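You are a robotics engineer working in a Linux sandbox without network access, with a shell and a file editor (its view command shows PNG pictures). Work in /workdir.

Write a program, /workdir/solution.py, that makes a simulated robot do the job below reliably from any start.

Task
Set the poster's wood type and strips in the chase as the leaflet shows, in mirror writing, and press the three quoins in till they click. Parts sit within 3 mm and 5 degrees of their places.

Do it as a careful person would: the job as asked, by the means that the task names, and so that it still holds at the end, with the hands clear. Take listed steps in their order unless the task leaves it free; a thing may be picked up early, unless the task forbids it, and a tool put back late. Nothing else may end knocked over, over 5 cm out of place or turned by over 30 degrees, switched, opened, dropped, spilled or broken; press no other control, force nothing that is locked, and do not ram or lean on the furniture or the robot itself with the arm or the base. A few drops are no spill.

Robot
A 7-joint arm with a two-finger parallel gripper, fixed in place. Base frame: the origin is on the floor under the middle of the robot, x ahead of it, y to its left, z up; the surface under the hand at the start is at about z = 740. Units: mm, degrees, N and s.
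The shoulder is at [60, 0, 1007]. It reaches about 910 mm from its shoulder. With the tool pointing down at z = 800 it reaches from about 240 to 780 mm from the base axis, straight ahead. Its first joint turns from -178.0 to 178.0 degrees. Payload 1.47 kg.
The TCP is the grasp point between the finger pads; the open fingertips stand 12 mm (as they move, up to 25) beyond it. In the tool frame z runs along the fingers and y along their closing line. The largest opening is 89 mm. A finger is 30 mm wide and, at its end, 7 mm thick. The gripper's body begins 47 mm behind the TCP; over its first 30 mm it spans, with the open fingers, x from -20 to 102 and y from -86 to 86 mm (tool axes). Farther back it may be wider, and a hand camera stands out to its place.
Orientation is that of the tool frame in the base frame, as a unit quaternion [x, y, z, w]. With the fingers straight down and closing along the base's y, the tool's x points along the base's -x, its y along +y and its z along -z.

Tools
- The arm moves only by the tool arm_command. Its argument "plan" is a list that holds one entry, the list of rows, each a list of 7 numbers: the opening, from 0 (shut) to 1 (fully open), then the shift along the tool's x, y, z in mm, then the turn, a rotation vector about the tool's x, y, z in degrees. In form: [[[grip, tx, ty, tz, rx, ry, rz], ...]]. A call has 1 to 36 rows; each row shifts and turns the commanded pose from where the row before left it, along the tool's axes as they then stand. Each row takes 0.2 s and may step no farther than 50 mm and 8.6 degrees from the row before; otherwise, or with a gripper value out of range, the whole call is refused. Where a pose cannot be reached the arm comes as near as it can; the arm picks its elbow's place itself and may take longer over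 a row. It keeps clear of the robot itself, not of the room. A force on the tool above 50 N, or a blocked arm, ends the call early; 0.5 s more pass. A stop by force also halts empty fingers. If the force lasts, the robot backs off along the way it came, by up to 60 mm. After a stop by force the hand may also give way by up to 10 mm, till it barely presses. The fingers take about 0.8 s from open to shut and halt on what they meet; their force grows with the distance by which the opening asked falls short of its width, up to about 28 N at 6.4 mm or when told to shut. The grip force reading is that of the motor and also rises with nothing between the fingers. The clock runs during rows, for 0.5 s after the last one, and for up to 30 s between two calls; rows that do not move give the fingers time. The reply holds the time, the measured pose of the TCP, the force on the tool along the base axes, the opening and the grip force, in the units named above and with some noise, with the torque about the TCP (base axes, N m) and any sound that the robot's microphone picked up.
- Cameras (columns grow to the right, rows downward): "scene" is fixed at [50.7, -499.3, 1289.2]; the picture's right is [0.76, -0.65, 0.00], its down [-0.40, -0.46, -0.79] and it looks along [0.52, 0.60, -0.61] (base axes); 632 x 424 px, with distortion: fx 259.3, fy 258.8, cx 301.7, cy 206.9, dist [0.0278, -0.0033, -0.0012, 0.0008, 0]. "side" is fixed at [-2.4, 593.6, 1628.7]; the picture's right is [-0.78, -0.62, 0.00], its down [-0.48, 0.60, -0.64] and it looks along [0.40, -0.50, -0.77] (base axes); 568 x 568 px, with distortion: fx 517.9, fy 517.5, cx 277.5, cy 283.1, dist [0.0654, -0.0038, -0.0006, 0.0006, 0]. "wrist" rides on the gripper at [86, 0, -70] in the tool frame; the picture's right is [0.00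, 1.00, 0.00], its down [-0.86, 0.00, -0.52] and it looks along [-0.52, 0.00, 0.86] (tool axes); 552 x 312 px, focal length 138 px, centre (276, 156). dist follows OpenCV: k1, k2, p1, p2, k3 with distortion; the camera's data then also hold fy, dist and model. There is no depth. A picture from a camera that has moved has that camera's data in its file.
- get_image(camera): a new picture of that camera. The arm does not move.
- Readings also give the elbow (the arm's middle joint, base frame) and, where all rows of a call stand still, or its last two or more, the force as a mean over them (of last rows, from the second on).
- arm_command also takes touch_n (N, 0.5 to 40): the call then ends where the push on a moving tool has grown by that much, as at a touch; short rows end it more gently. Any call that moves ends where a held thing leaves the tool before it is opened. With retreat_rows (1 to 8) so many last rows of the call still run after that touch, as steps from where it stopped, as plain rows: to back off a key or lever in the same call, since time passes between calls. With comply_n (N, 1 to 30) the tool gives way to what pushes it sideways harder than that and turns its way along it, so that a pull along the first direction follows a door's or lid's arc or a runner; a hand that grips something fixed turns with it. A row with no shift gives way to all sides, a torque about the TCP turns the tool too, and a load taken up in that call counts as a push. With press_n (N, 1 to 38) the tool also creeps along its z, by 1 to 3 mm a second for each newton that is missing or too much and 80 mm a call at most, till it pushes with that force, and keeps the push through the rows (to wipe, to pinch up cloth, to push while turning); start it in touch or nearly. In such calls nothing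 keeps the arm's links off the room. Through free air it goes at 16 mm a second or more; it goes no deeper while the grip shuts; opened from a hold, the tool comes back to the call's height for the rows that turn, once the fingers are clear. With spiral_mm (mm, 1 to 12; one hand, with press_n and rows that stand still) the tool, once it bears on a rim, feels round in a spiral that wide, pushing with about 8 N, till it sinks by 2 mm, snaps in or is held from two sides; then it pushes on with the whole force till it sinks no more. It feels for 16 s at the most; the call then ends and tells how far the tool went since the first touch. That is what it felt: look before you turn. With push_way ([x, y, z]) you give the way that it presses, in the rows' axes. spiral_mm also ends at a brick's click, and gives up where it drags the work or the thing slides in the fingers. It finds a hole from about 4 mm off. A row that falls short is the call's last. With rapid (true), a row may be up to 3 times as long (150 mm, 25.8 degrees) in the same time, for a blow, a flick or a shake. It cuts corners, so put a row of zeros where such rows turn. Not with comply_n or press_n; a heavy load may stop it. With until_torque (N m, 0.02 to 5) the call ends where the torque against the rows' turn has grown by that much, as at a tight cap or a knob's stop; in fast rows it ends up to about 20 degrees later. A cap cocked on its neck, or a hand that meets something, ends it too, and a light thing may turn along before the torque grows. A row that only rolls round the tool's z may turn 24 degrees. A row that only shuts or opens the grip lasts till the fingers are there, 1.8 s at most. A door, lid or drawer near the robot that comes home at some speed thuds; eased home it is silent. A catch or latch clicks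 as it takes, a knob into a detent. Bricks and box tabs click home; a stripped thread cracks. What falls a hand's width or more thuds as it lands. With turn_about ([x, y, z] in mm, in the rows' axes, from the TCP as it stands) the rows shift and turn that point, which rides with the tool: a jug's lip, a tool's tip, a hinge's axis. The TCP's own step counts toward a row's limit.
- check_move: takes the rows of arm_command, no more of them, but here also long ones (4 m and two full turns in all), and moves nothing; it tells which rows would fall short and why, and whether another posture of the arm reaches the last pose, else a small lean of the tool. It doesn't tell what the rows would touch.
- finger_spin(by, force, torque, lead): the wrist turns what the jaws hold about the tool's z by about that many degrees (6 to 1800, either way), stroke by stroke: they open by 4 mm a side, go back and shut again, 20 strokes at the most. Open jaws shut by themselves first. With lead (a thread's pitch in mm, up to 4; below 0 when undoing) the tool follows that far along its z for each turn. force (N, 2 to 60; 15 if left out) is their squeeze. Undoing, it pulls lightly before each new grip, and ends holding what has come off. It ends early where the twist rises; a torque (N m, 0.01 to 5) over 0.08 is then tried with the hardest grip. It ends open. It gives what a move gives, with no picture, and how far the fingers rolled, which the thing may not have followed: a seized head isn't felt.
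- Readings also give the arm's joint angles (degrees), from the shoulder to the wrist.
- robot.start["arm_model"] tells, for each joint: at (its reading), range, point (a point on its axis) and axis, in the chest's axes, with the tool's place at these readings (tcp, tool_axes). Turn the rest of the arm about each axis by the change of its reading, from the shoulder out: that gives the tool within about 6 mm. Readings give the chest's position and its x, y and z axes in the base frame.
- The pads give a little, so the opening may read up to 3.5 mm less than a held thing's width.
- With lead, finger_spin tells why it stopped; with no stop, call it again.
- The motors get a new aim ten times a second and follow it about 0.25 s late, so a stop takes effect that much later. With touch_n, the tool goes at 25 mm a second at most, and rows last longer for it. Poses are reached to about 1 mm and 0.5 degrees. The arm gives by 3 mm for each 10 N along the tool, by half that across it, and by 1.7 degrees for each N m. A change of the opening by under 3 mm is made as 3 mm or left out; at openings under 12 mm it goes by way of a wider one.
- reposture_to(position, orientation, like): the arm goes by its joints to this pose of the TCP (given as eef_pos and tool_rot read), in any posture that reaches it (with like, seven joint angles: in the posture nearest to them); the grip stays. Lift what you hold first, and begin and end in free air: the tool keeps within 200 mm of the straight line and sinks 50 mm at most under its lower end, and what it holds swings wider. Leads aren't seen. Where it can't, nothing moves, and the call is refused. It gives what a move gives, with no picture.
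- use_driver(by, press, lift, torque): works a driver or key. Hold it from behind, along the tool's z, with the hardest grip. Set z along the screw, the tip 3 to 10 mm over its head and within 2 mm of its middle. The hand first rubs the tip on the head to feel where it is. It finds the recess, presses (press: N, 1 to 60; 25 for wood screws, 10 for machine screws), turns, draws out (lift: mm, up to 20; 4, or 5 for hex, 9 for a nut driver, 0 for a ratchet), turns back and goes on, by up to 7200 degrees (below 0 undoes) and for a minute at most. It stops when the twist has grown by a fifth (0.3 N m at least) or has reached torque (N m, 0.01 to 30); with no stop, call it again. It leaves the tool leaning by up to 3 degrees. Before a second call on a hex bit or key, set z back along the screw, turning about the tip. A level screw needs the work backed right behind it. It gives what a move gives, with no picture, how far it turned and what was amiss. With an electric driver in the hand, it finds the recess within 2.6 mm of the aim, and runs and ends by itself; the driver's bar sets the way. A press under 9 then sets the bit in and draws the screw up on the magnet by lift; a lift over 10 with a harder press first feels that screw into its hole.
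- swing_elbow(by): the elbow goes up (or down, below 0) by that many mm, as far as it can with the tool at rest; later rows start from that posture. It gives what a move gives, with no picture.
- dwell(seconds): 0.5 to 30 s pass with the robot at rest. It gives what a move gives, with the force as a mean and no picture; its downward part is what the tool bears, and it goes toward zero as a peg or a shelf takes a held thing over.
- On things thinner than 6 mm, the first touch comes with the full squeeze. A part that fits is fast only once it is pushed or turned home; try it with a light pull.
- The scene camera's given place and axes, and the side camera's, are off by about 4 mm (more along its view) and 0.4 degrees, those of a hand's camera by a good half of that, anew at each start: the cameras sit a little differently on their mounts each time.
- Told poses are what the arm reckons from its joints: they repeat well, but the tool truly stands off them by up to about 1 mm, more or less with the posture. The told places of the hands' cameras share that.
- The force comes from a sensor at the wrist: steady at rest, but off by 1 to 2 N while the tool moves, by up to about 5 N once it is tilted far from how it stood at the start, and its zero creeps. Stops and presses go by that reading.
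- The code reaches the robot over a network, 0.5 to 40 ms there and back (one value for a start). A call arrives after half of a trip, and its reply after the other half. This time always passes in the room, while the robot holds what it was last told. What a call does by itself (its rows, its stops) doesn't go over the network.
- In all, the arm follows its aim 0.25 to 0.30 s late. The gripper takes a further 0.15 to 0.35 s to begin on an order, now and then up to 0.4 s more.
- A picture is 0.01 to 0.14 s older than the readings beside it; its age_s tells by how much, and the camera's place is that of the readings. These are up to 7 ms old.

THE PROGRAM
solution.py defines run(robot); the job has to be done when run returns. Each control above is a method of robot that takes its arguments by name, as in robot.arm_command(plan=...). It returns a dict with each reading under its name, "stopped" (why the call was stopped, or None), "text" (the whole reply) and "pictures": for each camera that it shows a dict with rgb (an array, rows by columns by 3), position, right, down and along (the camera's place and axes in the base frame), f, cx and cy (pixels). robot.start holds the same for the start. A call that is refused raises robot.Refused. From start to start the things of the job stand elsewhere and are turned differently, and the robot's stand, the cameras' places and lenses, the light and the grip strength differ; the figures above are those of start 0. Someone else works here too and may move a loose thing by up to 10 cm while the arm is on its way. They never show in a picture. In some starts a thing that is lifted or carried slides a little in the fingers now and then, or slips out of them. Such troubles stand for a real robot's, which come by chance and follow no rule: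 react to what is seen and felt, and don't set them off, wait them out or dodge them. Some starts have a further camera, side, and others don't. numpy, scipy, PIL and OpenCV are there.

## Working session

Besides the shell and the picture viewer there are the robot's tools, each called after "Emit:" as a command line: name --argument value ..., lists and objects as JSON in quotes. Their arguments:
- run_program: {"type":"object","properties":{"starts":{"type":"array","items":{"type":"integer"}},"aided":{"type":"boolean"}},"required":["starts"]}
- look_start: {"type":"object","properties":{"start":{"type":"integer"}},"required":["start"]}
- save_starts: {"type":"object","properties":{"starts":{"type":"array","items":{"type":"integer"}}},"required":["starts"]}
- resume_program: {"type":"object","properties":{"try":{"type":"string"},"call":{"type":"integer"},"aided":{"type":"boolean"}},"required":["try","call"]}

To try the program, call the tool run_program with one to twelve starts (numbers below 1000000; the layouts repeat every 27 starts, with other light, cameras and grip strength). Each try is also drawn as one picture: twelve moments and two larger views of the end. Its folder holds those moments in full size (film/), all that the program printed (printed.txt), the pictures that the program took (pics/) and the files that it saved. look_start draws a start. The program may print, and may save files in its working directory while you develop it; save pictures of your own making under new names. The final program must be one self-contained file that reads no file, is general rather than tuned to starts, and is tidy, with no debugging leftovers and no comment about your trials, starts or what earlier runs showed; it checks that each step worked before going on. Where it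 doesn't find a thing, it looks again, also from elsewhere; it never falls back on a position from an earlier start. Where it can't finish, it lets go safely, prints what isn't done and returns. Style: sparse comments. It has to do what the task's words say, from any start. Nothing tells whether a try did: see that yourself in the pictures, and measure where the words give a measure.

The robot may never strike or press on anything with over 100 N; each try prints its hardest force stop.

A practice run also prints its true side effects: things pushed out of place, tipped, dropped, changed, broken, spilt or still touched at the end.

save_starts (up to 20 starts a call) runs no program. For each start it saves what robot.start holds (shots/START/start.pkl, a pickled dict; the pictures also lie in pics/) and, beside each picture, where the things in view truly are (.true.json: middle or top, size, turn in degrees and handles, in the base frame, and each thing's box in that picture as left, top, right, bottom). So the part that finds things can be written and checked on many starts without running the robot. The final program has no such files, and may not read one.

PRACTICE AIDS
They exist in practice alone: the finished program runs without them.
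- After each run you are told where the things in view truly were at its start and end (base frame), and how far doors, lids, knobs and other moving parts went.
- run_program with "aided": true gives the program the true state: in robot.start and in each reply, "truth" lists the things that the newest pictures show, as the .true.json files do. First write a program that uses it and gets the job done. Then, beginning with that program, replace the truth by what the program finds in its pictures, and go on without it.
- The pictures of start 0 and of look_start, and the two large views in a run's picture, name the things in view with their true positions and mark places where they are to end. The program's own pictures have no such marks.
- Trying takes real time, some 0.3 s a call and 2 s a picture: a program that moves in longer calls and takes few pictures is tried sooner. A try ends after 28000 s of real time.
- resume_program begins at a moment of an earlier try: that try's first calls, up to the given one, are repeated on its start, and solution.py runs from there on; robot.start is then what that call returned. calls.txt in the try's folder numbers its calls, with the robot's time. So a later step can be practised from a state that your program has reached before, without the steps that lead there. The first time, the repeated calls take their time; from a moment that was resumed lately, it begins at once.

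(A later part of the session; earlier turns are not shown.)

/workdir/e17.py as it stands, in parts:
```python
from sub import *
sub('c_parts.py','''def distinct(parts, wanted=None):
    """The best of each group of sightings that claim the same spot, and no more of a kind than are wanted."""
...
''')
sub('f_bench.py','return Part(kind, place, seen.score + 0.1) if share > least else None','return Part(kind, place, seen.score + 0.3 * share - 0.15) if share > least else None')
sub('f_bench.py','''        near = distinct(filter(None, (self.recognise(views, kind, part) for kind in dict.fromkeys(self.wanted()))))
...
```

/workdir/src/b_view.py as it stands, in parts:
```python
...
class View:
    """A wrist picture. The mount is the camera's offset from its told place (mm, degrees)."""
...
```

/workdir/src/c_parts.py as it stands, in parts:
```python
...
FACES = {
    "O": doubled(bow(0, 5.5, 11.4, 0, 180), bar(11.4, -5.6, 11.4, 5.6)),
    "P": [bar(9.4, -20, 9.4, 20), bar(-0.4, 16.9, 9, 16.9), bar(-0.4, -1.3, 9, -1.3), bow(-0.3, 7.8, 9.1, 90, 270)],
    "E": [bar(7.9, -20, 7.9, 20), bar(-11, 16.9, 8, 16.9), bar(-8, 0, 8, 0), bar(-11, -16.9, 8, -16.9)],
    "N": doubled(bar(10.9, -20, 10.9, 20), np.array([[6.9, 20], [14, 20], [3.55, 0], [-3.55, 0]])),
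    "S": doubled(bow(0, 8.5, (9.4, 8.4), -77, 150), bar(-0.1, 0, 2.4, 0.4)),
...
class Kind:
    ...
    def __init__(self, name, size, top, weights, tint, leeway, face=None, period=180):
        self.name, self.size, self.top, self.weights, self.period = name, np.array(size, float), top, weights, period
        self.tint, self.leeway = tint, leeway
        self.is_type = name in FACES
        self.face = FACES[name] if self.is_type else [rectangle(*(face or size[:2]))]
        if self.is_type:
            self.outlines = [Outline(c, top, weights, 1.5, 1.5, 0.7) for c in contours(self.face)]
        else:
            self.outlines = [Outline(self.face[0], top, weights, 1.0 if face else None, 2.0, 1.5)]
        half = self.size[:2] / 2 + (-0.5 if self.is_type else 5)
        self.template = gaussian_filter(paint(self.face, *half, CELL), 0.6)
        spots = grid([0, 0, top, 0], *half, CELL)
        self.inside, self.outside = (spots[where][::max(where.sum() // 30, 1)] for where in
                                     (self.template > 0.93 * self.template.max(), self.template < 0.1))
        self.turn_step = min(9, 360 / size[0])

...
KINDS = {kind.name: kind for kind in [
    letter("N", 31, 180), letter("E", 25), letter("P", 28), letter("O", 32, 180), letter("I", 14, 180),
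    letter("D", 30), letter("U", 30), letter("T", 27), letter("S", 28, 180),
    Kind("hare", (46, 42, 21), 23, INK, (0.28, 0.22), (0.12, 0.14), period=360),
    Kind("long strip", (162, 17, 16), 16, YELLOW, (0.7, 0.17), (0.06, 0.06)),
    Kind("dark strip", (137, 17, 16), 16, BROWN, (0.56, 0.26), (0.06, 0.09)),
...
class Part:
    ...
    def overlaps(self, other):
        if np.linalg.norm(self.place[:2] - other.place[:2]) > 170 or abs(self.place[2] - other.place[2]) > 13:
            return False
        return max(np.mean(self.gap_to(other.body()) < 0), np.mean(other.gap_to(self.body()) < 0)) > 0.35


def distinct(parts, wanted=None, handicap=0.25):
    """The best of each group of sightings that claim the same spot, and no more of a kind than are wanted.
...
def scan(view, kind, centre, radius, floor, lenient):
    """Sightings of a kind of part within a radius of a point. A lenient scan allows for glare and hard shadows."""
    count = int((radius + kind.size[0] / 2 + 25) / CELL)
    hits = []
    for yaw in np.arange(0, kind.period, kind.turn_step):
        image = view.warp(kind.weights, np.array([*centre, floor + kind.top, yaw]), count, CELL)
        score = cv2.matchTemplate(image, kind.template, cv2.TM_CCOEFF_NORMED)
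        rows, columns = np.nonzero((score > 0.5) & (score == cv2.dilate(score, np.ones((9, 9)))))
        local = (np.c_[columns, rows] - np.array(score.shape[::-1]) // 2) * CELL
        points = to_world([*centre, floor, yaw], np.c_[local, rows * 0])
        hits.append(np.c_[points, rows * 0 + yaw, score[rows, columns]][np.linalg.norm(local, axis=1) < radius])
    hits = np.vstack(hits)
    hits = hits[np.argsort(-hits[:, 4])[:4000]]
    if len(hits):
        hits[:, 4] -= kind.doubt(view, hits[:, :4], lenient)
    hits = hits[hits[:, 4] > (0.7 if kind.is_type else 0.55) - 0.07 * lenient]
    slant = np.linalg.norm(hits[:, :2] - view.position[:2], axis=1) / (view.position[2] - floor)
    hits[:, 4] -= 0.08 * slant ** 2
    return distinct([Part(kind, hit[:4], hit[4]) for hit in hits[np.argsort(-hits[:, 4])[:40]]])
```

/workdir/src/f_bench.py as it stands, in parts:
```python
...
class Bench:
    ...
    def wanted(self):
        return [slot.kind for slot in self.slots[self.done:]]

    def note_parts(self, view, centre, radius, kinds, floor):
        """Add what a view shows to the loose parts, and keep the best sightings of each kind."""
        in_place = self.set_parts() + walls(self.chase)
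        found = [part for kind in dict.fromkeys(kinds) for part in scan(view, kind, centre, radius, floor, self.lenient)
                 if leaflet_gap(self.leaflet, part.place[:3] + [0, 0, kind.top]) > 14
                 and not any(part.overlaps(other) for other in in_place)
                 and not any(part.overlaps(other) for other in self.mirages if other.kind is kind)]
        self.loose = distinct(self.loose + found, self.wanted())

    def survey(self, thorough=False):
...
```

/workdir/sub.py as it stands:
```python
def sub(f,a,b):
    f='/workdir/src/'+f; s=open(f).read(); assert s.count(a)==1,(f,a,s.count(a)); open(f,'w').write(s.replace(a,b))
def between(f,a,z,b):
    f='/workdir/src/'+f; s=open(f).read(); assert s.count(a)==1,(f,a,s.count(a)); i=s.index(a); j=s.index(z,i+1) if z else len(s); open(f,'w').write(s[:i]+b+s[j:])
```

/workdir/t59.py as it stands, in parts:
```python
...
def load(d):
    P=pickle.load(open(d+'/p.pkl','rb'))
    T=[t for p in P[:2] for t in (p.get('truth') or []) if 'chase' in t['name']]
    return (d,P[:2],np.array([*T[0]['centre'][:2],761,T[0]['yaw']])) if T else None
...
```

Emit:
run_program --starts '[3000,3001,3002,3003,3004,3005,3006,3007,3008,3009,3010,3011]'

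```text
start 3000: the program ran to its end; ended at 1075 s after 667 calls; force stops 0; side effects: none; picture: runs/046_start3000/film.png
truly, at the start (base frame, mm): poster chase middle [512.0, 69.0, 750.0], turned 101.0 degrees; poster letter o block middle [673.0, 341.0, 752.0], turned 32.0 degrees; poster letter p block middle [402.0, 371.0, 756.0], turned -87.0 degrees; poster letter e block middle [400.0, 296.0, 756.0], turned 88.0 degrees; poster letter n block middle [312.0, 421.0, 756.0], turned -177.0 degrees; hare cut block middle [428.0, 444.0, 756.0], turned 169.0 degrees; poster letter s block middle [366.0, 434.0, 756.0], turned 158.0 degrees; poster letter t block middle [328.0, 372.0, 756.0], turned 88.0 degrees; poster letter u block middle [476.0, 369.0, 756.0], turned -94.0 degrees; poster letter d block middle [499.0, 291.0, 756.0], turned 50.0 degrees; poster letter i block middle [306.0, 305.0, 756.0], turned 136.0 degrees; poster letter o block middle [752.0, 325.0, 752.0], turned 134.0 degrees; long furniture strip middle [601.0, -225.0, 752.0], turned -89.0 degrees; long furniture strip middle [427.0, -225.0, 752.0], turned -89.0 degrees; dark furniture strip middle [553.0, -225.0, 752.0], turned -91.0 degrees; dark furniture strip middle [379.0, -225.0, 752.0], turned -91.0 degrees
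truly, at the end (base frame, mm): poster chase middle [512.0, 69.0, 750.0], turned 101.0 degrees; poster letter o block middle [535.0, -4.0, 757.0], turned -79.0 degrees; poster letter p block middle [468.0, 85.0, 757.0], turned 101.0 degrees; poster letter e block middle [472.0, 59.0, 757.0], turned 101.0 degrees; poster letter n block middle [478.0, 32.0, 757.0], turned 101.0 degrees; hare cut block middle [485.0, -6.0, 757.0], turned 101.0 degrees; poster letter s block middle [511.0, 126.0, 757.0], turned -79.0 degrees; poster letter t block middle [516.0, 98.0, 757.0], turned 101.0 degrees; poster letter u block middle [521.0, 70.0, 757.0], turned 101.0 degrees; poster letter d block middle [527.0, 41.0, 757.0], turned 101.0 degrees; poster letter i block middle [531.0, 19.0, 757.0], turned -79.0 degrees; poster letter o block middle [462.0, 115.0, 757.0], turned 101.0 degrees; long furniture strip middle [445.0, 46.0, 753.0], turned -79.0 degrees; long furniture strip middle [562.0, 68.0, 753.0], turned -79.0 degrees; dark furniture strip middle [488.0, 145.0, 753.0], turned 11.0 degrees; dark furniture strip middle [521.0, -31.0, 753.0], turned 11.0 degrees
The forme is set and the three quoins have clicked.

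start 3001: the program ran to its end; ended at 1087 s after 694 calls; force stops 0; side effects: none; picture: runs/046_start3001/film.png
truly, at the start (base frame, mm): poster chase middle [370.0, 408.0, 750.0], turned -35.0 degrees; poster letter o block middle [217.0, 738.0, 756.0], turned -18.0 degrees; poster letter p block middle [144.0, 594.0, 756.0], turned -40.0 degrees; poster letter e block middle [203.0, 528.0, 756.0], turned 1.0 degrees; poster letter n block middle [58.0, 577.0, 756.0], turned -142.0 degrees; hare cut block middle [115.0, 704.0, 756.0], turned 26.0 degrees; poster letter s block middle [64.0, 639.0, 756.0], turned 57.0 degrees; poster letter t block middle [4.0, 601.0, 756.0], turned -57.0 degrees; poster letter u block middle [194.0, 648.0, 756.0], turned -46.0 degrees; poster letter d block middle [235.0, 624.0, 756.0], turned 131.0 degrees; poster letter i block middle [121.0, 464.0, 756.0], turned 51.0 degrees; poster letter o block middle [311.0, 640.0, 756.0], turned -176.0 degrees; long furniture strip middle [802.0, 367.0, 748.0], turned 115.0 degrees; long furniture strip middle [566.0, 159.0, 752.0], turned -48.0 degrees; dark furniture strip middle [661.0, 241.0, 752.0], turned -50.0 degrees; dark furniture strip middle [530.0, 127.0, 752.0], turned -50.0 degrees
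truly, at the end (base frame, mm): poster chase middle [370.0, 408.0, 750.0], turned -35.0 degrees; poster letter o block middle [303.0, 444.0, 757.0], turned -35.0 degrees; poster letter p block middle [413.0, 428.0, 757.0], turned -35.0 degrees; poster letter e block middle [392.0, 443.0, 757.0], turned -35.0 degrees; poster letter n block middle [368.0, 459.0, 757.0], turned -35.0 degrees; hare cut block middle [337.0, 481.0, 757.0], turned -35.0 degrees; poster letter s block middle [411.0, 368.0, 757.0], turned -35.0 degrees; poster letter t block middle [388.0, 385.0, 757.0], turned -35.0 degrees; poster letter u block middle [365.0, 401.0, 757.0], turned -35.0 degrees; poster letter d block middle [340.0, 418.0, 757.0], turned -35.0 degrees; poster letter i block middle [322.0, 430.0, 757.0], turned 145.0 degrees; poster letter o block middle [439.0, 410.0, 757.0], turned 145.0 degrees; long furniture strip middle [334.0, 373.0, 753.0], turned 145.0 degrees; long furniture strip middle [402.0, 472.0, 753.0], turned -35.0 degrees; dark furniture strip middle [293.0, 473.0, 753.0], turned 55.0 degrees; dark furniture strip middle [442.0, 371.0, 753.0], turned 55.0 degrees
The forme is set and the three quoins have clicked.

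start 3002: the program ran to its end; ended at 1059 s after 656 calls; force stops 0; side effects: none; picture: runs/046_start3002/film.png
truly, at the start (base frame, mm): poster chase middle [542.0, 70.0, 750.0], turned -168.0 degrees; poster letter o block middle [627.0, 302.0, 756.0], turned -15.0 degrees; poster letter p block middle [516.0, 421.0, 756.0], turned -69.0 degrees; poster letter e block middle [489.0, 272.0, 756.0], turned 84.0 degrees; poster letter n block middle [382.0, 418.0, 756.0], turned 167.0 degrees; hare cut block middle [621.0, 455.0, 756.0], turned 122.0 degrees; poster letter s block middle [481.0, 476.0, 756.0], turned 97.0 degrees; poster letter t block middle [387.0, 356.0, 756.0], turned 28.0 degrees; poster letter u block middle [446.0, 425.0, 756.0], turned -118.0 degrees; poster letter d block middle [546.0, 292.0, 756.0], turned -90.0 degrees; poster letter i block middle [389.0, 296.0, 756.0], turned -132.0 degrees; poster letter o block middle [801.0, 298.0, 752.0], turned 37.0 degrees; long furniture strip middle [651.0, -225.0, 752.0], turned -89.0 degrees; long furniture strip middle [476.0, -244.0, 752.0], turned -89.0 degrees; dark furniture strip middle [603.0, -225.0, 752.0], turned -91.0 degrees; dark furniture strip middle [429.0, -225.0, 752.0], turned -91.0 degrees
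truly, at the end (base frame, mm): poster chase middle [542.0, 70.0, 750.0], turned -168.0 degrees; poster letter o block middle [497.0, 19.0, 757.0], turned 12.0 degrees; poster letter p block middle [526.0, 26.0, 757.0], turned -168.0 degrees; poster letter e block middle [552.0, 31.0, 757.0], turned -168.0 degrees; poster letter n block middle [580.0, 37.0, 757.0], turned 12.0 degrees; hare cut block middle [617.0, 45.0, 757.0], turned -168.0 degrees; poster letter s block middle [485.0, 68.0, 757.0], turned 12.0 degrees; poster letter t block middle [512.0, 74.0, 757.0], turned -168.0 degrees; poster letter u block middle [540.0, 80.0, 757.0], turned -168.0 degrees; poster letter d block middle [569.0, 86.0, 757.0], turned -168.0 degrees; poster letter i block middle [591.0, 90.0, 757.0], turned -168.0 degrees; poster letter o block middle [614.0, 95.0, 757.0], turned -168.0 degrees; long furniture strip middle [542.0, 121.0, 753.0], turned 12.0 degrees; long furniture strip middle [566.0, 4.0, 753.0], turned 12.0 degrees; dark furniture strip middle [642.0, 81.0, 753.0], turned -78.0 degrees; dark furniture strip middle [466.0, 45.0, 753.0], turned -78.0 degrees
The forme is set and the three quoins have clicked.

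start 3003: the program ran to its end; ended at 1086 s after 663 calls; force stops 0; side effects: none; picture: runs/046_start3003/film.png
truly, at the start (base frame, mm): poster chase middle [551.0, 113.0, 750.0], turned 164.0 degrees; poster letter o block middle [822.0, 394.0, 752.0], turned 28.0 degrees; poster letter p block middle [569.0, 407.0, 756.0], turned -1.0 degrees; poster letter e block middle [494.0, 367.0, 756.0], turned 115.0 degrees; poster letter n block middle [406.0, 563.0, 752.0], turned -87.0 degrees; hare cut block middle [606.0, 512.0, 756.0], turned 100.0 degrees; poster letter s block middle [506.0, 475.0, 756.0], turned 145.0 degrees; poster letter t block middle [419.0, 397.0, 756.0], turned 158.0 degrees; poster letter u block middle [617.0, 417.0, 756.0], turned 91.0 degrees; poster letter d block middle [421.0, 332.0, 756.0], turned 166.0 degrees; poster letter i block middle [438.0, 460.0, 756.0], turned 77.0 degrees; poster letter o block middle [655.0, 326.0, 756.0], turned -19.0 degrees; long furniture strip middle [860.0, -203.0, 748.0], turned -65.0 degrees; long furniture strip middle [508.0, -215.0, 752.0], turned -98.0 degrees; dark furniture strip middle [633.0, -183.0, 752.0], turned -91.0 degrees; dark furniture strip middle [459.0, -184.0, 752.0], turned -91.0 degrees
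truly, at the end (base frame, mm): poster chase middle [551.0, 113.0, 750.0], turned 164.0 degrees; poster letter o block middle [626.0, 102.0, 757.0], turned 164.0 degrees; poster letter p block middle [516.0, 81.0, 757.0], turned 164.0 degrees; poster letter e block middle [542.0, 74.0, 757.0], turned 164.0 degrees; poster letter n block middle [569.0, 66.0, 757.0], turned 164.0 degrees; hare cut block middle [606.0, 55.0, 757.0], turned 164.0 degrees; poster letter s block middle [499.0, 138.0, 757.0], turned 164.0 degrees; poster letter t block middle [526.0, 130.0, 757.0], turned 164.0 degrees; poster letter u block middle [554.0, 122.0, 757.0], turned 164.0 degrees; poster letter d block middle [582.0, 114.0, 757.0], turned 164.0 degrees; poster letter i block middle [604.0, 108.0, 757.0], turned -16.0 degrees; poster letter o block middle [487.0, 89.0, 757.0], turned -16.0 degrees; long furniture strip middle [574.0, 159.0, 753.0], turned 164.0 degrees; long furniture strip middle [541.0, 43.0, 753.0], turned -16.0 degrees; dark furniture strip middle [644.0, 76.0, 753.0], turned 74.0 degrees; dark furniture strip middle [472.0, 126.0, 753.0], turned 74.0 degrees
The forme is set and the three quoins have clicked.

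start 3004: the program ran to its end; ended at 1114 s after 697 calls; force stops 0; side effects: none; picture: runs/046_start3004/film.png
truly, at the start (base frame, mm): poster chase middle [544.0, 15.0, 750.0], turned -167.0 degrees; poster letter o block middle [636.0, 362.0, 756.0], turned 121.0 degrees; poster letter p block middle [478.0, 326.0, 756.0], turned -87.0 degrees; poster letter e block middle [488.0, 255.0, 756.0], turned 12.0 degrees; poster letter n block middle [387.0, 410.0, 756.0], turned 42.0 degrees; hare cut block middle [553.0, 400.0, 756.0], turned -93.0 degrees; poster letter s block middle [452.0, 414.0, 756.0], turned -106.0 degrees; poster letter t block middle [384.0, 337.0, 756.0], turned -9.0 degrees; poster letter u block middle [552.0, 325.0, 756.0], turned -93.0 degrees; poster letter d block middle [556.0, 271.0, 756.0], turned -85.0 degrees; poster letter i block middle [384.0, 256.0, 756.0], turned -77.0 degrees; poster letter o block middle [644.0, 253.0, 756.0], turned -167.0 degrees; long furniture strip middle [651.0, -275.0, 752.0], turned -89.0 degrees; long furniture strip middle [477.0, -275.0, 752.0], turned -89.0 degrees; dark furniture strip middle [603.0, -275.0, 752.0], turned -91.0 degrees; dark furniture strip middle [429.0, -275.0, 752.0], turned -91.0 degrees
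truly, at the end (base frame, mm): poster chase middle [544.0, 15.0, 750.0], turned -167.0 degrees; poster letter o block middle [615.0, 41.0, 757.0], turned 13.0 degrees; poster letter p block middle [529.0, -30.0, 757.0], turned -167.0 degrees; poster letter e block middle [555.0, -24.0, 757.0], turned -167.0 degrees; poster letter n block middle [583.0, -18.0, 757.0], turned 13.0 degrees; hare cut block middle [620.0, -9.0, 757.0], turned -167.0 degrees; poster letter s block middle [487.0, 11.0, 757.0], turned -167.0 degrees; poster letter t block middle [514.0, 18.0, 757.0], turned -167.0 degrees; poster letter u block middle [542.0, 24.0, 757.0], turned -167.0 degrees; poster letter d block middle [571.0, 31.0, 757.0], turned -167.0 degrees; poster letter i block middle [593.0, 36.0, 757.0], turned -167.0 degrees; poster letter o block middle [500.0, -37.0, 757.0], turned -167.0 degrees; long furniture strip middle [543.0, 66.0, 753.0], turned 13.0 degrees; long furniture strip middle [570.0, -51.0, 753.0], turned 13.0 degrees; dark furniture strip middle [644.0, 28.0, 753.0], turned -77.0 degrees; dark furniture strip middle [469.0, -13.0, 753.0], turned -77.0 degrees
The forme is set and the three quoins have clicked.

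start 3005: the program ran to its end; ended at 1038 s after 651 calls; force stops 0; side effects: none; picture: runs/046_start3005/film.png
truly, at the start (base frame, mm): poster chase middle [479.0, 89.0, 750.0], turned -92.0 degrees; poster letter o block middle [582.0, 264.0, 756.0], turned 176.0 degrees; poster letter p block middle [582.0, 463.0, 756.0], turned -137.0 degrees; poster letter e block middle [390.0, 321.0, 756.0], turned -87.0 degrees; poster letter n block middle [320.0, 438.0, 756.0], turned -166.0 degrees; hare cut block middle [492.0, 440.0, 756.0], turned -93.0 degrees; poster letter s block middle [418.0, 440.0, 756.0], turned -88.0 degrees; poster letter t block middle [388.0, 373.0, 756.0], turned 44.0 degrees; poster letter u block middle [492.0, 365.0, 756.0], turned -93.0 degrees; poster letter d block middle [513.0, 305.0, 756.0], turned 145.0 degrees; poster letter i block middle [317.0, 277.0, 756.0], turned -96.0 degrees; poster letter o block middle [719.0, 367.0, 752.0], turned 86.0 degrees; long furniture strip middle [602.0, -242.0, 752.0], turned -89.0 degrees; long furniture strip middle [428.0, -242.0, 752.0], turned -89.0 degrees; dark furniture strip middle [554.0, -242.0, 752.0], turned -91.0 degrees; dark furniture strip middle [380.0, -242.0, 752.0], turned -91.0 degrees
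truly, at the end (base frame, mm): poster chase middle [479.0, 89.0, 750.0], turned -92.0 degrees; poster letter o block middle [517.0, 33.0, 757.0], turned -92.0 degrees; poster letter p block middle [519.0, 63.0, 757.0], turned -92.0 degrees; poster letter e block middle [520.0, 90.0, 757.0], turned -92.0 degrees; poster letter n block middle [521.0, 118.0, 757.0], turned -92.0 degrees; hare cut block middle [523.0, 156.0, 757.0], turned -92.0 degrees; poster letter s block middle [467.0, 33.0, 757.0], turned -92.0 degrees; poster letter t block middle [469.0, 62.0, 757.0], turned -92.0 degrees; poster letter u block middle [470.0, 90.0, 757.0], turned -92.0 degrees; poster letter d block middle [471.0, 120.0, 757.0], turned -92.0 degrees; poster letter i block middle [472.0, 142.0, 757.0], turned -92.0 degrees; poster letter o block middle [473.0, 165.0, 757.0], turned 88.0 degrees; long furniture strip middle [550.0, 97.0, 753.0], turned 88.0 degrees; long furniture strip middle [430.0, 102.0, 753.0], turned 88.0 degrees; dark furniture strip middle [492.0, 189.0, 753.0], turned -2.0 degrees; dark furniture strip middle [485.0, 9.0, 753.0], turned -3.0 degrees
The forme is set and the three quoins have clicked.

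start 3006: the program ran to its end; ended at 1102 s after 794 calls; force stops 0; side effects: none; picture: runs/046_start3006/film.png
truly, at the start (base frame, mm): poster chase middle [491.0, 20.0, 750.0], turned -27.0 degrees; poster letter o block middle [598.0, 391.0, 756.0], turned 169.0 degrees; poster letter p block middle [423.0, 325.0, 756.0], turned -92.0 degrees; poster letter e block middle [373.0, 227.0, 756.0], turned 173.0 degrees; poster letter n block middle [357.0, 407.0, 756.0], turned -100.0 degrees; hare cut block middle [505.0, 391.0, 756.0], turned -99.0 degrees; poster letter s block middle [431.0, 399.0, 756.0], turned -94.0 degrees; poster letter t block middle [321.0, 302.0, 756.0], turned 97.0 degrees; poster letter u block middle [492.0, 292.0, 756.0], turned -15.0 degrees; poster letter d block middle [511.0, 217.0, 756.0], turned -38.0 degrees; poster letter i block middle [299.0, 250.0, 756.0], turned -3.0 degrees; poster letter o block middle [590.0, 282.0, 756.0], turned 137.0 degrees; long furniture strip middle [602.0, -276.0, 752.0], turned -84.0 degrees; long furniture strip middle [429.0, -292.0, 752.0], turned -84.0 degrees; dark furniture strip middle [554.0, -280.0, 752.0], turned -86.0 degrees; dark furniture strip middle [381.0, -297.0, 752.0], turned -86.0 degrees
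truly, at the end (base frame, mm): poster chase middle [491.0, 21.0, 750.0], turned -27.0 degrees; poster letter o block middle [419.0, 46.0, 757.0], turned 154.0 degrees; poster letter p block middle [531.0, 46.0, 757.0], turned -26.0 degrees; poster letter e block middle [507.0, 58.0, 757.0], turned -27.0 degrees; poster letter n block middle [482.0, 71.0, 757.0], turned 153.0 degrees; hare cut block middle [447.0, 88.0, 757.0], turned -27.0 degrees; poster letter s block middle [537.0, -13.0, 757.0], turned 154.0 degrees; poster letter t block middle [512.0, 0.0, 757.0], turned -26.0 degrees; poster letter u block middle [486.0, 12.0, 757.0], turned -26.0 degrees; poster letter d block middle [459.0, 26.0, 757.0], turned -26.0 degrees; poster letter i block middle [439.0, 36.0, 757.0], turned -26.0 degrees; poster letter o block middle [558.0, 33.0, 757.0], turned 153.0 degrees; long furniture strip middle [461.0, -21.0, 753.0], turned 154.0 degrees; long furniture strip middle [514.0, 88.0, 753.0], turned -27.0 degrees; dark furniture strip middle [553.0, -250.0, 752.0], turned -86.0 degrees; dark furniture strip middle [405.0, 73.0, 753.0], turned 63.0 degrees
stopped: the dark strip could not be set; not set: dark strip; not set: short quoin; not set: short quoin; not set: long quoin; not clicked in: short quoin; not clicked in: short quoin; not clicked in: long quoin

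start 3007: the program ran to its end; ended at 1022 s after 650 calls; force stops 0; side effects: none; picture: runs/046_start3007/film.png
truly, at the start (base frame, mm): poster chase middle [488.0, 39.0, 750.0], turned -176.0 degrees; poster letter o block middle [604.0, 259.0, 756.0], turned -180.0 degrees; poster letter p block middle [463.0, 342.0, 756.0], turned -80.0 degrees; poster letter e block middle [471.0, 268.0, 756.0], turned 95.0 degrees; poster letter n block middle [395.0, 421.0, 756.0], turned 22.0 degrees; hare cut block middle [542.0, 448.0, 756.0], turned -153.0 degrees; poster letter s block middle [455.0, 417.0, 756.0], turned -82.0 degrees; poster letter t block middle [362.0, 352.0, 756.0], turned -27.0 degrees; poster letter u block middle [545.0, 334.0, 756.0], turned 155.0 degrees; poster letter d block middle [545.0, 276.0, 756.0], turned -80.0 degrees; poster letter i block middle [398.0, 260.0, 756.0], turned -85.0 degrees; poster letter o block middle [632.0, 387.0, 756.0], turned -25.0 degrees; long furniture strip middle [762.0, -276.0, 748.0], turned -101.0 degrees; long furniture strip middle [455.0, -226.0, 752.0], turned -91.0 degrees; dark furniture strip middle [581.0, -230.0, 752.0], turned -93.0 degrees; dark furniture strip middle [410.0, -268.0, 752.0], turned 89.0 degrees
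truly, at the end (base frame, mm): poster chase middle [489.0, 39.0, 750.0], turned -176.0 degrees; poster letter o block middle [563.0, 53.0, 757.0], turned -176.0 degrees; poster letter p block middle [467.0, -4.0, 757.0], turned -176.0 degrees; poster letter e block middle [494.0, -2.0, 757.0], turned -176.0 degrees; poster letter n block middle [522.0, 0.0, 757.0], turned 4.0 degrees; hare cut block middle [560.0, 3.0, 757.0], turned -176.0 degrees; poster letter s block middle [432.0, 44.0, 757.0], turned -176.0 degrees; poster letter t block middle [460.0, 46.0, 757.0], turned -176.0 degrees; poster letter u block middle [488.0, 48.0, 757.0], turned -176.0 degrees; poster letter d block middle [518.0, 50.0, 757.0], turned -176.0 degrees; poster letter i block middle [540.0, 52.0, 757.0], turned -176.0 degrees; poster letter o block middle [437.0, -6.0, 757.0], turned 4.0 degrees; long furniture strip middle [495.0, 89.0, 753.0], turned -176.0 degrees; long furniture strip middle [504.0, -31.0, 753.0], turned 4.0 degrees; dark furniture strip middle [589.0, 36.0, 753.0], turned -86.0 degrees; dark furniture strip middle [410.0, 24.0, 753.0], turned 94.0 degrees
The forme is set and the three quoins have clicked.

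start 3008: the program ran to its end; ended at 1055 s after 645 calls; force stops 0; side effects: none; picture: runs/046_start3008/film.png
truly, at the start (base frame, mm): poster chase middle [435.0, 102.0, 750.0], turned -90.0 degrees; poster letter o block middle [665.0, 460.0, 752.0], turned 117.0 degrees; poster letter p block middle [419.0, 413.0, 756.0], turned -86.0 degrees; poster letter e block middle [419.0, 338.0, 756.0], turned 89.0 degrees; poster letter n block middle [345.0, 488.0, 756.0], turned -94.0 degrees; hare cut block middle [493.0, 488.0, 756.0], turned -93.0 degrees; poster letter s block middle [407.0, 471.0, 756.0], turned -123.0 degrees; poster letter t block middle [345.0, 413.0, 756.0], turned 89.0 degrees; poster letter u block middle [481.0, 397.0, 756.0], turned 132.0 degrees; poster letter d block middle [521.0, 333.0, 756.0], turned -35.0 degrees; poster letter i block middle [345.0, 338.0, 756.0], turned -91.0 degrees; poster letter o block middle [592.0, 389.0, 756.0], turned -160.0 degrees; long furniture strip middle [599.0, -177.0, 752.0], turned -86.0 degrees; long furniture strip middle [425.0, -187.0, 752.0], turned -86.0 degrees; dark furniture strip middle [551.0, -180.0, 752.0], turned -88.0 degrees; dark furniture strip middle [378.0, -190.0, 752.0], turned -88.0 degrees
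truly, at the end (base frame, mm): poster chase middle [436.0, 102.0, 750.0], turned -90.0 degrees; poster letter o block middle [427.0, 177.0, 757.0], turned 90.0 degrees; poster letter p block middle [476.0, 77.0, 757.0], turned -90.0 degrees; poster letter e block middle [476.0, 104.0, 757.0], turned -90.0 degrees; poster letter n block middle [476.0, 132.0, 757.0], turned -90.0 degrees; hare cut block middle [477.0, 170.0, 757.0], turned -90.0 degrees; poster letter s block middle [426.0, 46.0, 757.0], turned -90.0 degrees; poster letter t block middle [426.0, 74.0, 757.0], turned -90.0 degrees; poster letter u block middle [426.0, 102.0, 757.0], turned -90.0 degrees; poster letter d block middle [426.0, 132.0, 757.0], turned -90.0 degrees; poster letter i block middle [427.0, 154.0, 757.0], turned -90.0 degrees; poster letter o block middle [476.0, 47.0, 757.0], turned -90.0 degrees; long furniture strip middle [387.0, 112.0, 753.0], turned 90.0 degrees; long furniture strip middle [506.0, 112.0, 753.0], turned 90.0 degrees; dark furniture strip middle [446.0, 202.0, 753.0], turned 0.0 degrees; dark furniture strip middle [445.0, 22.0, 753.0], turned 0.0 degrees
The forme is set and the three quoins have clicked.

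start 3009: the program ran to its end; ended at 1065 s after 694 calls; force stops 0; side effects: none; picture: runs/046_start3009/film.png
truly, at the start (base frame, mm): poster chase middle [488.0, 75.0, 750.0], turned 180.0 degrees; poster letter o block middle [567.0, 269.0, 756.0], turned -125.0 degrees; poster letter p block middle [452.0, 444.0, 756.0], turned 123.0 degrees; poster letter e block middle [442.0, 272.0, 756.0], turned 8.0 degrees; poster letter n block middle [354.0, 428.0, 756.0], turned -175.0 degrees; hare cut block middle [530.0, 465.0, 756.0], turned 168.0 degrees; poster letter s block middle [309.0, 432.0, 756.0], turned -180.0 degrees; poster letter t block middle [344.0, 363.0, 756.0], turned 90.0 degrees; poster letter u block middle [488.0, 357.0, 756.0], turned -51.0 degrees; poster letter d block middle [498.0, 269.0, 756.0], turned -119.0 degrees; poster letter i block middle [351.0, 312.0, 756.0], turned -144.0 degrees; poster letter o block middle [550.0, 341.0, 756.0], turned -89.0 degrees; long furniture strip middle [712.0, -323.0, 748.0], turned -70.0 degrees; long furniture strip middle [433.0, -250.0, 752.0], turned 93.0 degrees; dark furniture strip middle [583.0, -230.0, 752.0], turned -102.0 degrees; dark furniture strip middle [375.0, -249.0, 752.0], turned -90.0 degrees
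truly, at the end (base frame, mm): poster chase middle [488.0, 75.0, 750.0], turned 180.0 degrees; poster letter o block middle [564.0, 83.0, 757.0], turned 180.0 degrees; poster letter p block middle [464.0, 34.0, 757.0], turned 180.0 degrees; poster letter e block middle [490.0, 34.0, 757.0], turned 180.0 degrees; poster letter n block middle [518.0, 34.0, 757.0], turned 180.0 degrees; hare cut block middle [557.0, 34.0, 757.0], turned 180.0 degrees; poster letter s block middle [432.0, 84.0, 757.0], turned 180.0 degrees; poster letter t block middle [460.0, 84.0, 757.0], turned 180.0 degrees; poster letter u block middle [489.0, 84.0, 757.0], turned 180.0 degrees; poster letter d block middle [519.0, 84.0, 757.0], turned 180.0 degrees; poster letter i block middle [541.0, 84.0, 757.0], turned 180.0 degrees; poster letter o block middle [433.0, 34.0, 757.0], turned 0.0 degrees; long furniture strip middle [498.0, 4.0, 753.0], turned 180.0 degrees; long furniture strip middle [499.0, 124.0, 753.0], turned 180.0 degrees; dark furniture strip middle [588.0, 65.0, 753.0], turned 90.0 degrees; dark furniture strip middle [409.0, 66.0, 753.0], turned 90.0 degrees
The forme is set and the three quoins have clicked.

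start 3010: the program ran to its end; ended at 1102 s after 683 calls; force stops 0; side effects: none; picture: runs/046_start3010/film.png
truly, at the start (base frame, mm): poster chase middle [360.0, 421.0, 750.0], turned -139.0 degrees; poster letter o block middle [160.0, 718.0, 756.0], turned 111.0 degrees; poster letter p block middle [119.0, 542.0, 756.0], turned -38.0 degrees; poster letter e block middle [175.0, 492.0, 756.0], turned 137.0 degrees; poster letter n block middle [11.0, 510.0, 756.0], turned 132.0 degrees; hare cut block middle [146.0, 631.0, 756.0], turned 154.0 degrees; poster letter s block middle [63.0, 592.0, 756.0], turned -39.0 degrees; poster letter t block middle [70.0, 487.0, 756.0], turned 137.0 degrees; poster letter u block middle [184.0, 573.0, 756.0], turned 148.0 degrees; poster letter d block middle [225.0, 547.0, 756.0], turned -38.0 degrees; poster letter i block middle [104.0, 417.0, 756.0], turned 8.0 degrees; poster letter o block middle [257.0, 811.0, 752.0], turned -151.0 degrees; long furniture strip middle [655.0, 266.0, 752.0], turned -44.0 degrees; long furniture strip middle [532.0, 143.0, 752.0], turned -44.0 degrees; dark furniture strip middle [621.0, 232.0, 752.0], turned -46.0 degrees; dark furniture strip middle [466.0, 142.0, 752.0], turned -47.0 degrees
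truly, at the end (base frame, mm): poster chase middle [360.0, 421.0, 750.0], turned -139.0 degrees; poster letter o block middle [346.0, 355.0, 757.0], turned 41.0 degrees; poster letter p block middle [368.0, 375.0, 757.0], turned -139.0 degrees; poster letter e block middle [388.0, 392.0, 757.0], turned -139.0 degrees; poster letter n block middle [409.0, 411.0, 757.0], turned 41.0 degrees; hare cut block middle [438.0, 436.0, 757.0], turned -139.0 degrees; poster letter s block middle [311.0, 391.0, 757.0], turned -139.0 degrees; poster letter t block middle [333.0, 410.0, 757.0], turned -139.0 degrees; poster letter u block middle [354.0, 429.0, 757.0], turned -139.0 degrees; poster letter d block middle [376.0, 448.0, 757.0], turned -139.0 degrees; poster letter i block middle [393.0, 463.0, 757.0], turned 41.0 degrees; poster letter o block middle [410.0, 478.0, 757.0], turned -139.0 degrees; long furniture strip middle [414.0, 375.0, 753.0], turned 41.0 degrees; long furniture strip middle [335.0, 465.0, 753.0], turned 41.0 degrees; dark furniture strip middle [306.0, 363.0, 753.0], turned 131.0 degrees; dark furniture strip middle [441.0, 480.0, 753.0], turned 131.0 degrees
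The forme is set and the three quoins have clicked.

start 3011: the program ran to its end; ended at 1065 s after 669 calls; force stops 0; side effects: none; picture: runs/046_start3011/film.png
truly, at the start (base frame, mm): poster chase middle [381.0, 439.0, 750.0], turned -45.0 degrees; poster letter o block middle [337.0, 757.0, 752.0], turned -140.0 degrees; poster letter p block middle [114.0, 592.0, 756.0], turned -41.0 degrees; poster letter e block middle [167.0, 539.0, 756.0], turned 134.0 degrees; poster letter n block middle [25.0, 578.0, 756.0], turned -168.0 degrees; hare cut block middle [139.0, 672.0, 756.0], turned 119.0 degrees; poster letter s block middle [60.0, 645.0, 756.0], turned -42.0 degrees; poster letter t block middle [62.0, 539.0, 756.0], turned 134.0 degrees; poster letter u block middle [204.0, 643.0, 756.0], turned -41.0 degrees; poster letter d block middle [219.0, 592.0, 756.0], turned -41.0 degrees; poster letter i block middle [116.0, 472.0, 756.0], turned 133.0 degrees; poster letter o block middle [257.0, 685.0, 756.0], turned 72.0 degrees; long furniture strip middle [700.0, 290.0, 752.0], turned -45.0 degrees; long furniture strip middle [574.0, 170.0, 752.0], turned -45.0 degrees; dark furniture strip middle [665.0, 257.0, 752.0], turned -47.0 degrees; dark furniture strip middle [539.0, 137.0, 752.0], turned -47.0 degrees
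truly, at the end (base frame, mm): poster chase middle [381.0, 440.0, 750.0], turned -45.0 degrees; poster letter o block middle [321.0, 487.0, 757.0], turned -45.0 degrees; poster letter p block middle [427.0, 451.0, 757.0], turned -45.0 degrees; poster letter e block middle [408.0, 470.0, 757.0], turned -45.0 degrees; poster letter n block middle [388.0, 490.0, 757.0], turned 135.0 degrees; hare cut block middle [361.0, 517.0, 757.0], turned -45.0 degrees; poster letter s block middle [414.0, 393.0, 757.0], turned -45.0 degrees; poster letter t block middle [394.0, 413.0, 757.0], turned -45.0 degrees; poster letter u block middle [374.0, 433.0, 757.0], turned -45.0 degrees; poster letter d block middle [353.0, 455.0, 757.0], turned -45.0 degrees; poster letter i block middle [337.0, 470.0, 757.0], turned 135.0 degrees; poster letter o block middle [448.0, 429.0, 757.0], turned 135.0 degrees; long furniture strip middle [338.0, 412.0, 753.0], turned 135.0 degrees; long furniture strip middle [423.0, 496.0, 753.0], turned 135.0 degrees; dark furniture strip middle [317.0, 517.0, 753.0], turned 45.0 degrees; dark furniture strip middle [444.0, 390.0, 753.0], turned 45.0 degrees
The forme is set and the three quoins have clicked.
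```

```bash
cd /workdir; ls runs/046_start3006 ; ls runs/046_start3006/pics | tail -3; wc -l runs/046_start3006/calls.txt; sed -n '560,640p' runs/046_start3006/calls.txt | cut -c1-170; cat sh_.py
```

```text
calls.txt
film
film.png
pics
printed.txt
solution.py
845_wrist.png
847_wrist.json
847_wrist.png
794 runs/046_start3006/calls.txt
560 837.7 s get_image
561 840.0 s arm_command
562 840.0 s get_image
563 842.3 s arm_command
564 842.3 s get_image
565 844.8 s arm_command
566 844.8 s get_image
567 847.1 s arm_command
568 847.1 s get_image
569 849.6 s arm_command
570 849.6 s get_image
571 855.7 s arm_command
572 855.7 s get_image
573 857.2 s arm_command
574 857.2 s get_image
575 858.1 s arm_command
576 859.4 s arm_command
577 859.4 s get_image
578 860.9 s arm_command
579 860.9 s get_image
580 862.5 s arm_command
581 862.5 s get_image
582 865.0 s arm_command
583 865.0 s get_image
584 867.0 s arm_command
585 867.0 s get_image
586 869.0 s arm_command
587 869.0 s get_image
588 870.9 s arm_command
589 870.9 s get_image
590 873.6 s arm_command
591 873.6 s get_image
592 876.3 s arm_command
593 876.3 s get_image
594 878.1 s arm_command
595 878.2 s get_image
596 880.1 s arm_command
597 880.1 s get_image
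598 882.0 s arm_command
599 882.0 s get_image
600 886.6 s arm_command
601 886.6 s get_image
602 887.7 s arm_command
603 887.7 s get_image
604 888.6 s arm_command
605 891.1 s arm_command
606 891.1 s get_image
607 893.4 s arm_command
608 893.4 s get_image
609 894.5 s arm_command
610 894.5 s get_image
611 895.4 s arm_command
612 897.3 s arm_command
613 897.3 s get_image
614 899.0 s arm_command
615 899.0 s get_image
616 901.1 s arm_command
617 901.1 s get_image
618 904.0 s arm_command
619 904.0 s get_image
620 905.9 s arm_command
621 905.9 s get_image
622 907.8 s arm_command
623 907.8 s get_image
624 909.7 s arm_command
625 909.7 s get_image
626 912.4 s arm_command
627 912.4 s get_image
628 915.0 s arm_command
629 915.0 s get_image
630 917.0 s arm_command
631 917.0 s get_image
632 918.9 s arm_command
633 918.9 s get_image
634 920.8 s arm_command
635 920.8 s get_image
636 924.7 s arm_command
637 924.7 s get_image
638 925.9 s arm_command
639 925.9 s get_image
640 926.8 s arm_command
from lib import *
ims=[]; C={}
for a in sys.argv[2:]:
    r,idx=a.split(':'); P=C.setdefault(r,pickle.load(open(f'runs/{r}/p.pkl','rb')))
    ims+=[P[int(i)]['rgb'][:250]*1.15 for i in idx.split(',')]
save(ims,cols=int(sys.argv[1]))
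```

```bash
cd /workdir && awk 'NR>=520 && NR<=562 {printf "%s:%s ", $1, substr($4,1,3)}' runs/046_start3006/calls.txt; echo; python - <<'E'
import glob,json,numpy as np
from PIL import Image, ImageDraw
fs=sorted(glob.glob('runs/046_start3006/pics/*_wrist.png'),key=lambda f:int(f.split('/')[-1].split('_')[0]))
print(len(fs))
idx=[int(f.split('/')[-1].split('_')[0]) for f in fs]
for k,f in enumerate(fs):
    if 108<=k<=150:
        j=json.load(open(f[:-4]+'.json')); print(k,idx[k],np.round(j['position']),end=' | ')
E
```

```text
520:arm 521:get 522:arm 523:get 524:arm 525:get 526:arm 527:get 528:arm 529:get 530:arm 531:get 532:arm 533:get 534:arm 535:get 536:arm 537:get 538:arm 539:rep 540:arm 541:get 542:arm 543:arm 544:get 545:arm 546:get 547:arm 548:get 549:arm 550:get 551:arm 552:get 553:arm 554:get 555:arm 556:get 557:arm 558:get 559:arm 560:get 561:arm 562:get 
222
108 597 [550. 212. 990.] | 109 599 [511. 442. 991.] | 110 601 [401. 212. 990.] | 111 603 [362. 432. 990.] | 112 605 [309. 251. 990.] | 113 607 [450.  22. 990.] | 114 609 [ 311. -203.  989.] | 115 611 [ 360. -388.  989.] | 116 613 [ 400. -167.  989.] | 117 615 [ 509. -398.  989.] | 118 617 [ 550. -167.  990.] | 119 619 [ 669. -399.  989.] | 120 622 [745. 530. 919.] | 121 624 [672. 570. 919.] | 122 627 [714. 538. 975.] | 123 629 [721. 544. 975.] | 124 631 [643. 480. 974.] | 125 633 [711. 311. 990.] | 126 635 [591. 322. 990.] | 127 637 [470. 322. 989.] | 128 639 [341. 322. 988.] | 129 641 [380.  26. 989.] | 130 643 [ 319. -277.  989.] | 131 645 [ 449. -277.  990.] | 132 647 [ 580. -278.  989.] | 133 649 [ 710. -288.  989.] | 134 651 [611. 341. 900.] | 135 653 [609. 319. 879.] | 136 656 [558. 234. 974.] | 137 658 [599. 193. 901.] | 138 660 [577. 195. 878.] | 139 663 [468. 182. 974.] | 140 665 [551. 219. 974.]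 | 141 668 [386. 146. 974.] | 142 670 [711. 311. 989.] | 143 672 [590. 322. 990.] | 144 674 [469. 322. 990.] | 145 676 [340. 322. 990.] | 146 678 [380.  24. 989.] | 147 680 [ 319. -278.  988.] | 148 682 [ 450. -278.  989.] | 149 684 [ 580. -278.  989.] | 150 686 [ 709. -289.  989.] | 
```

View /workdir/runs/046_start3006/film.png

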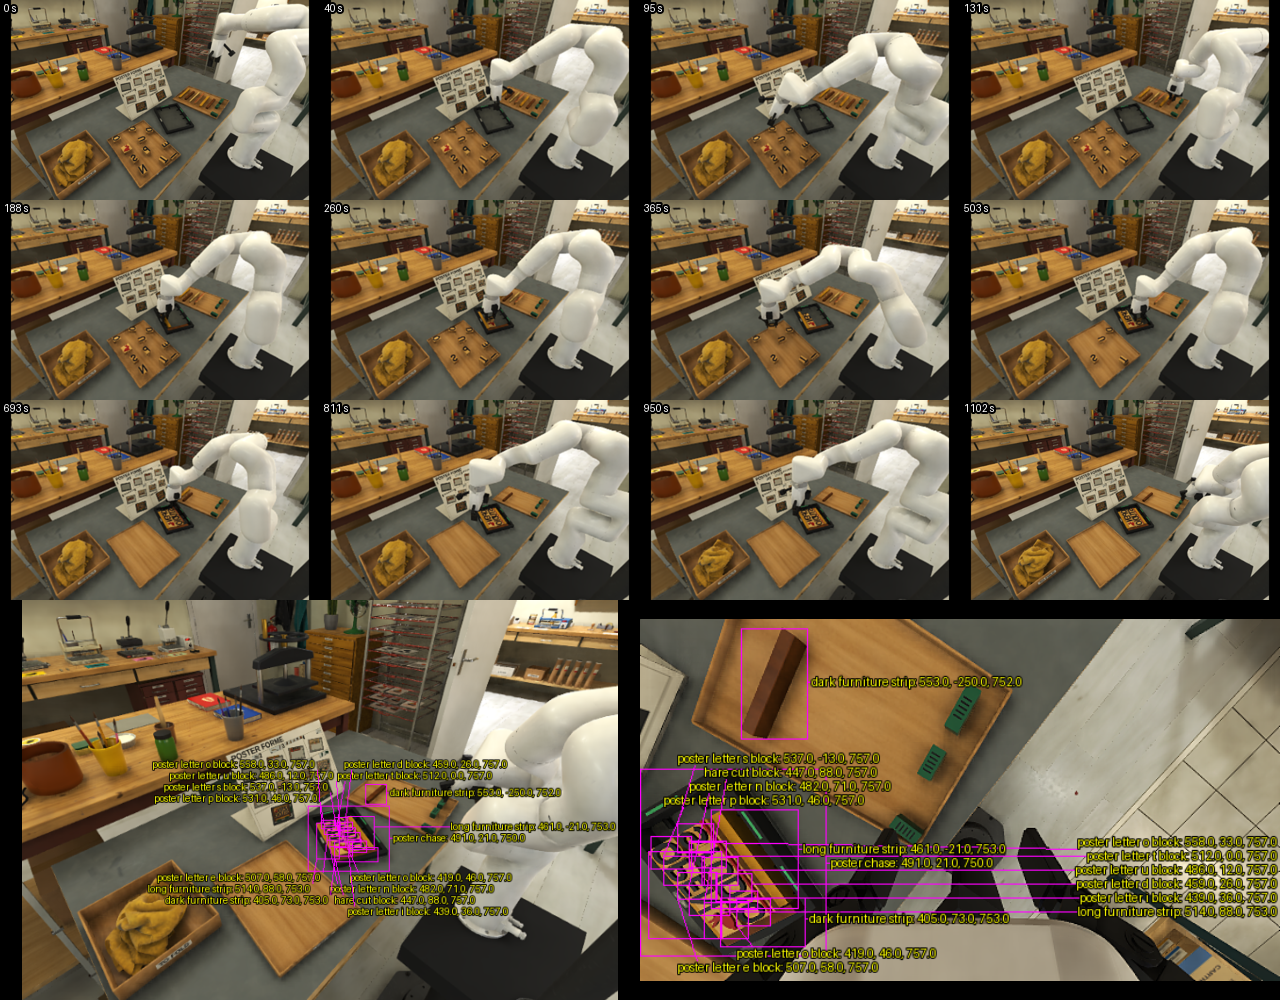

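```bash
cd /workdir && cat > t_3006.py <<'E'
from lib import *
import json
fs=sorted(glob.glob('runs/046_start3006/pics/*_wrist.png'),key=lambda f:int(f.split('/')[-1].split('_')[0]))
def V(k):
    j=json.load(open(fs[k][:-4]+'.json')); j['rgb']=np.array(Image.open(fs[k]).convert('RGB')); return View(j,np.array(j['position']),88.8,np.zeros(6))
if __name__=='__main__':
  kind=KINDS['dark strip']
  for k in range(len(fs)):
    v=V(k)
    if k>135: break
    if np.linalg.norm(v.position[:2]-[553,-250])<260 and v.position[1]<-100:
        s=scan(v,kind,np.array([553,-255.]),40,744,False); s2=scan(v,kind,np.array([553,-255.]),40,744,True)
        print(k,np.round(v.position),[(p.place.round(),round(p.score,2)) for p in s],[round(p.score,2) for p in s2])
  print([ (k,np.round(V(k).position[:2]).tolist()) for k in range(80,108)])
E
python t_3006.py
```

```text
0 [ 352. -304. 1128.] [(array([ 550., -278.,  744.,   95.]), np.float64(0.64)), (array([ 584., -259.,  744.,   97.]), np.float64(0.55))] [np.float64(0.64), np.float64(0.55)]
9 [ 709. -289.  988.] [] []
10 [ 578. -278.  988.] [(array([ 553., -279.,  744.,   95.]), np.float64(0.95))] [np.float64(0.95)]
11 [ 448. -278.  988.] [(array([ 549., -278.,  744.,   95.]), np.float64(0.85))] [np.float64(0.85)]
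12 [ 318. -277.  988.] [] []
18 [ 562. -365.  900.] [(array([ 553., -251.,  744.,   95.]), np.float64(0.91))] [np.float64(0.91)]
19 [ 560. -342.  878.] [(array([ 553., -252.,  744.,   95.]), np.float64(0.89))] [np.float64(0.89)]
20 [ 511. -254.  974.] [(array([ 549., -248.,  744.,   95.]), np.float64(0.94))] [np.float64(0.94)]
21 [ 387. -380.  899.] [] []
22 [ 385. -358.  878.] [] [np.float64(0.39)]
25 [ 439. -377.  900.] [] []
26 [ 436. -355.  878.] [] []
49 [ 520. -370.  898.] [(array([ 550., -252.,  744.,   95.]), np.float64(0.89))] [np.float64(0.89)]
50 [ 518. -347.  876.] [] []
78 [ 480. -372.  903.] [] []
79 [ 478. -350.  881.] [] []
83 [ 591. -158.  900.] [(array([ 554., -247.,  744.,   95.]), np.float64(0.88))] [np.float64(0.88)]
84 [ 593. -179.  878.] [(array([ 556., -247.,  744.,  100.]), np.float64(0.6))] [np.float64(0.6)]
87 [ 636. -412.  901.] [] []
88 [ 634. -390.  879.] [] []
89 [ 582. -302.  976.] [] []
90 [ 658. -385.  900.] [] []
91 [ 637. -386.  878.] [(array([ 553., -256.,  744.,   95.]), np.float64(0.71))] [np.float64(0.71)]
92 [ 533. -362.  975.] [] []
93 [ 604. -416.  974.] [] []
94 [ 462. -306.  975.] [(array([ 548., -249.,  744.,   95.]), np.float64(0.83))] [np.float64(0.83)]
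95 [ 709. -289.  989.] [] []
96 [ 578. -278.  989.] [(array([ 551., -249.,  744.,   95.]), np.float64(0.94))] [np.float64(0.94)]
97 [ 449. -278.  990.] [(array([ 548., -249.,  744.,   95.]), np.float64(0.8))] [np.float64(0.8)]
98 [ 319. -276.  989.] [(array([ 545., -248.,  744.,   95.]), np.float64(0.58))] [np.float64(0.58)]
114 [ 311. -203.  989.] [] []
115 [ 360. -388.  989.] [(array([ 545., -253.,  744.,   95.]), np.float64(0.52))] [np.float64(0.52)]
116 [ 400. -167.  989.] [] [np.float64(0.49)]
117 [ 509. -398.  989.] [] []
118 [ 550. -167.  990.] [(array([ 551., -246.,  744.,   95.]), np.float64(0.95))] [np.float64(0.95)]
119 [ 669. -399.  989.] [] []
130 [ 319. -277.  989.] [(array([ 545., -248.,  744.,   95.]), np.float64(0.56))] [np.float64(0.56)]
131 [ 449. -277.  990.] [(array([ 548., -249.,  744.,   95.]), np.float64(0.82))] [np.float64(0.82)]
132 [ 580. -278.  989.] [(array([ 553., -249.,  744.,   95.]), np.float64(0.93))] [np.float64(0.93)]
133 [ 710. -288.  989.] [] []
[(80, [540.0, -60.0]), (81, [541.0, -42.0]), (82, [541.0, -43.0]), (83, [591.0, -158.0]), (84, [593.0, -179.0]), (85, [564.0, -88.0]), (86, [535.0, -55.0]), (87, [636.0, -412.0]), (88, [634.0, -390.0]), (89, [582.0, -302.0]), (90, [658.0, -385.0]), (91, [637.0, -386.0]), (92, [533.0, -362.0]), (93, [604.0, -416.0]), (94, [462.0, -306.0]), (95, [709.0, -289.0]), (96, [578.0, -278.0]), (97, [449.0, -278.0]), (98, [319.0, -276.0]), (99, [380.0, 26.0]), (100, [342.0, 322.0]), (101, [472.0, 322.0]), (102, [592.0, 321.0]), (103, [712.0, 311.0]), (104, [586.0, 220.0]), (105, [564.0, 225.0]), (106, [457.0, 211.0]), (107, [671.0, 441.0])]
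```

```bash
cd /workdir && python - <<'E'
from sub import *
sub('f_bench.py','''                 and not any(part.overlaps(other) for other in in_place)
                 and not any(part.overlaps(other) for other in self.mirages if other.kind is kind)]
        self.loose = distinct(self.loose + found, self.wanted())
''','''                 and not any(part.overlaps(other) for other in in_place)]
        self.loose = distinct(self.loose + list(filter(self.is_credible, found)), self.wanted())

    def is_credible(self, part):
        """Mark a sighting down for each close look that found no such part there. Whether it still counts."""
        letdowns = sum(other.kind is part.kind and part.overlaps(other) for other in self.mirages)
        part.score -= 0.15 * letdowns
        return not letdowns or part.score > part.kind.least_score
''')
sub('c_parts.py','''(0.7 if kind.is_type else 0.55) - 0.07 * lenient]''','''kind.least_score - 0.07 * lenient]''')
sub('c_parts.py','''        self.is_type = name in FACES
''','''        self.is_type = name in FACES
        self.least_score = 0.7 if self.is_type else 0.55
''')
E
python final.py; cp solution.py old/final_047.py
```

```text
once []
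1490 lines; longest 131
```

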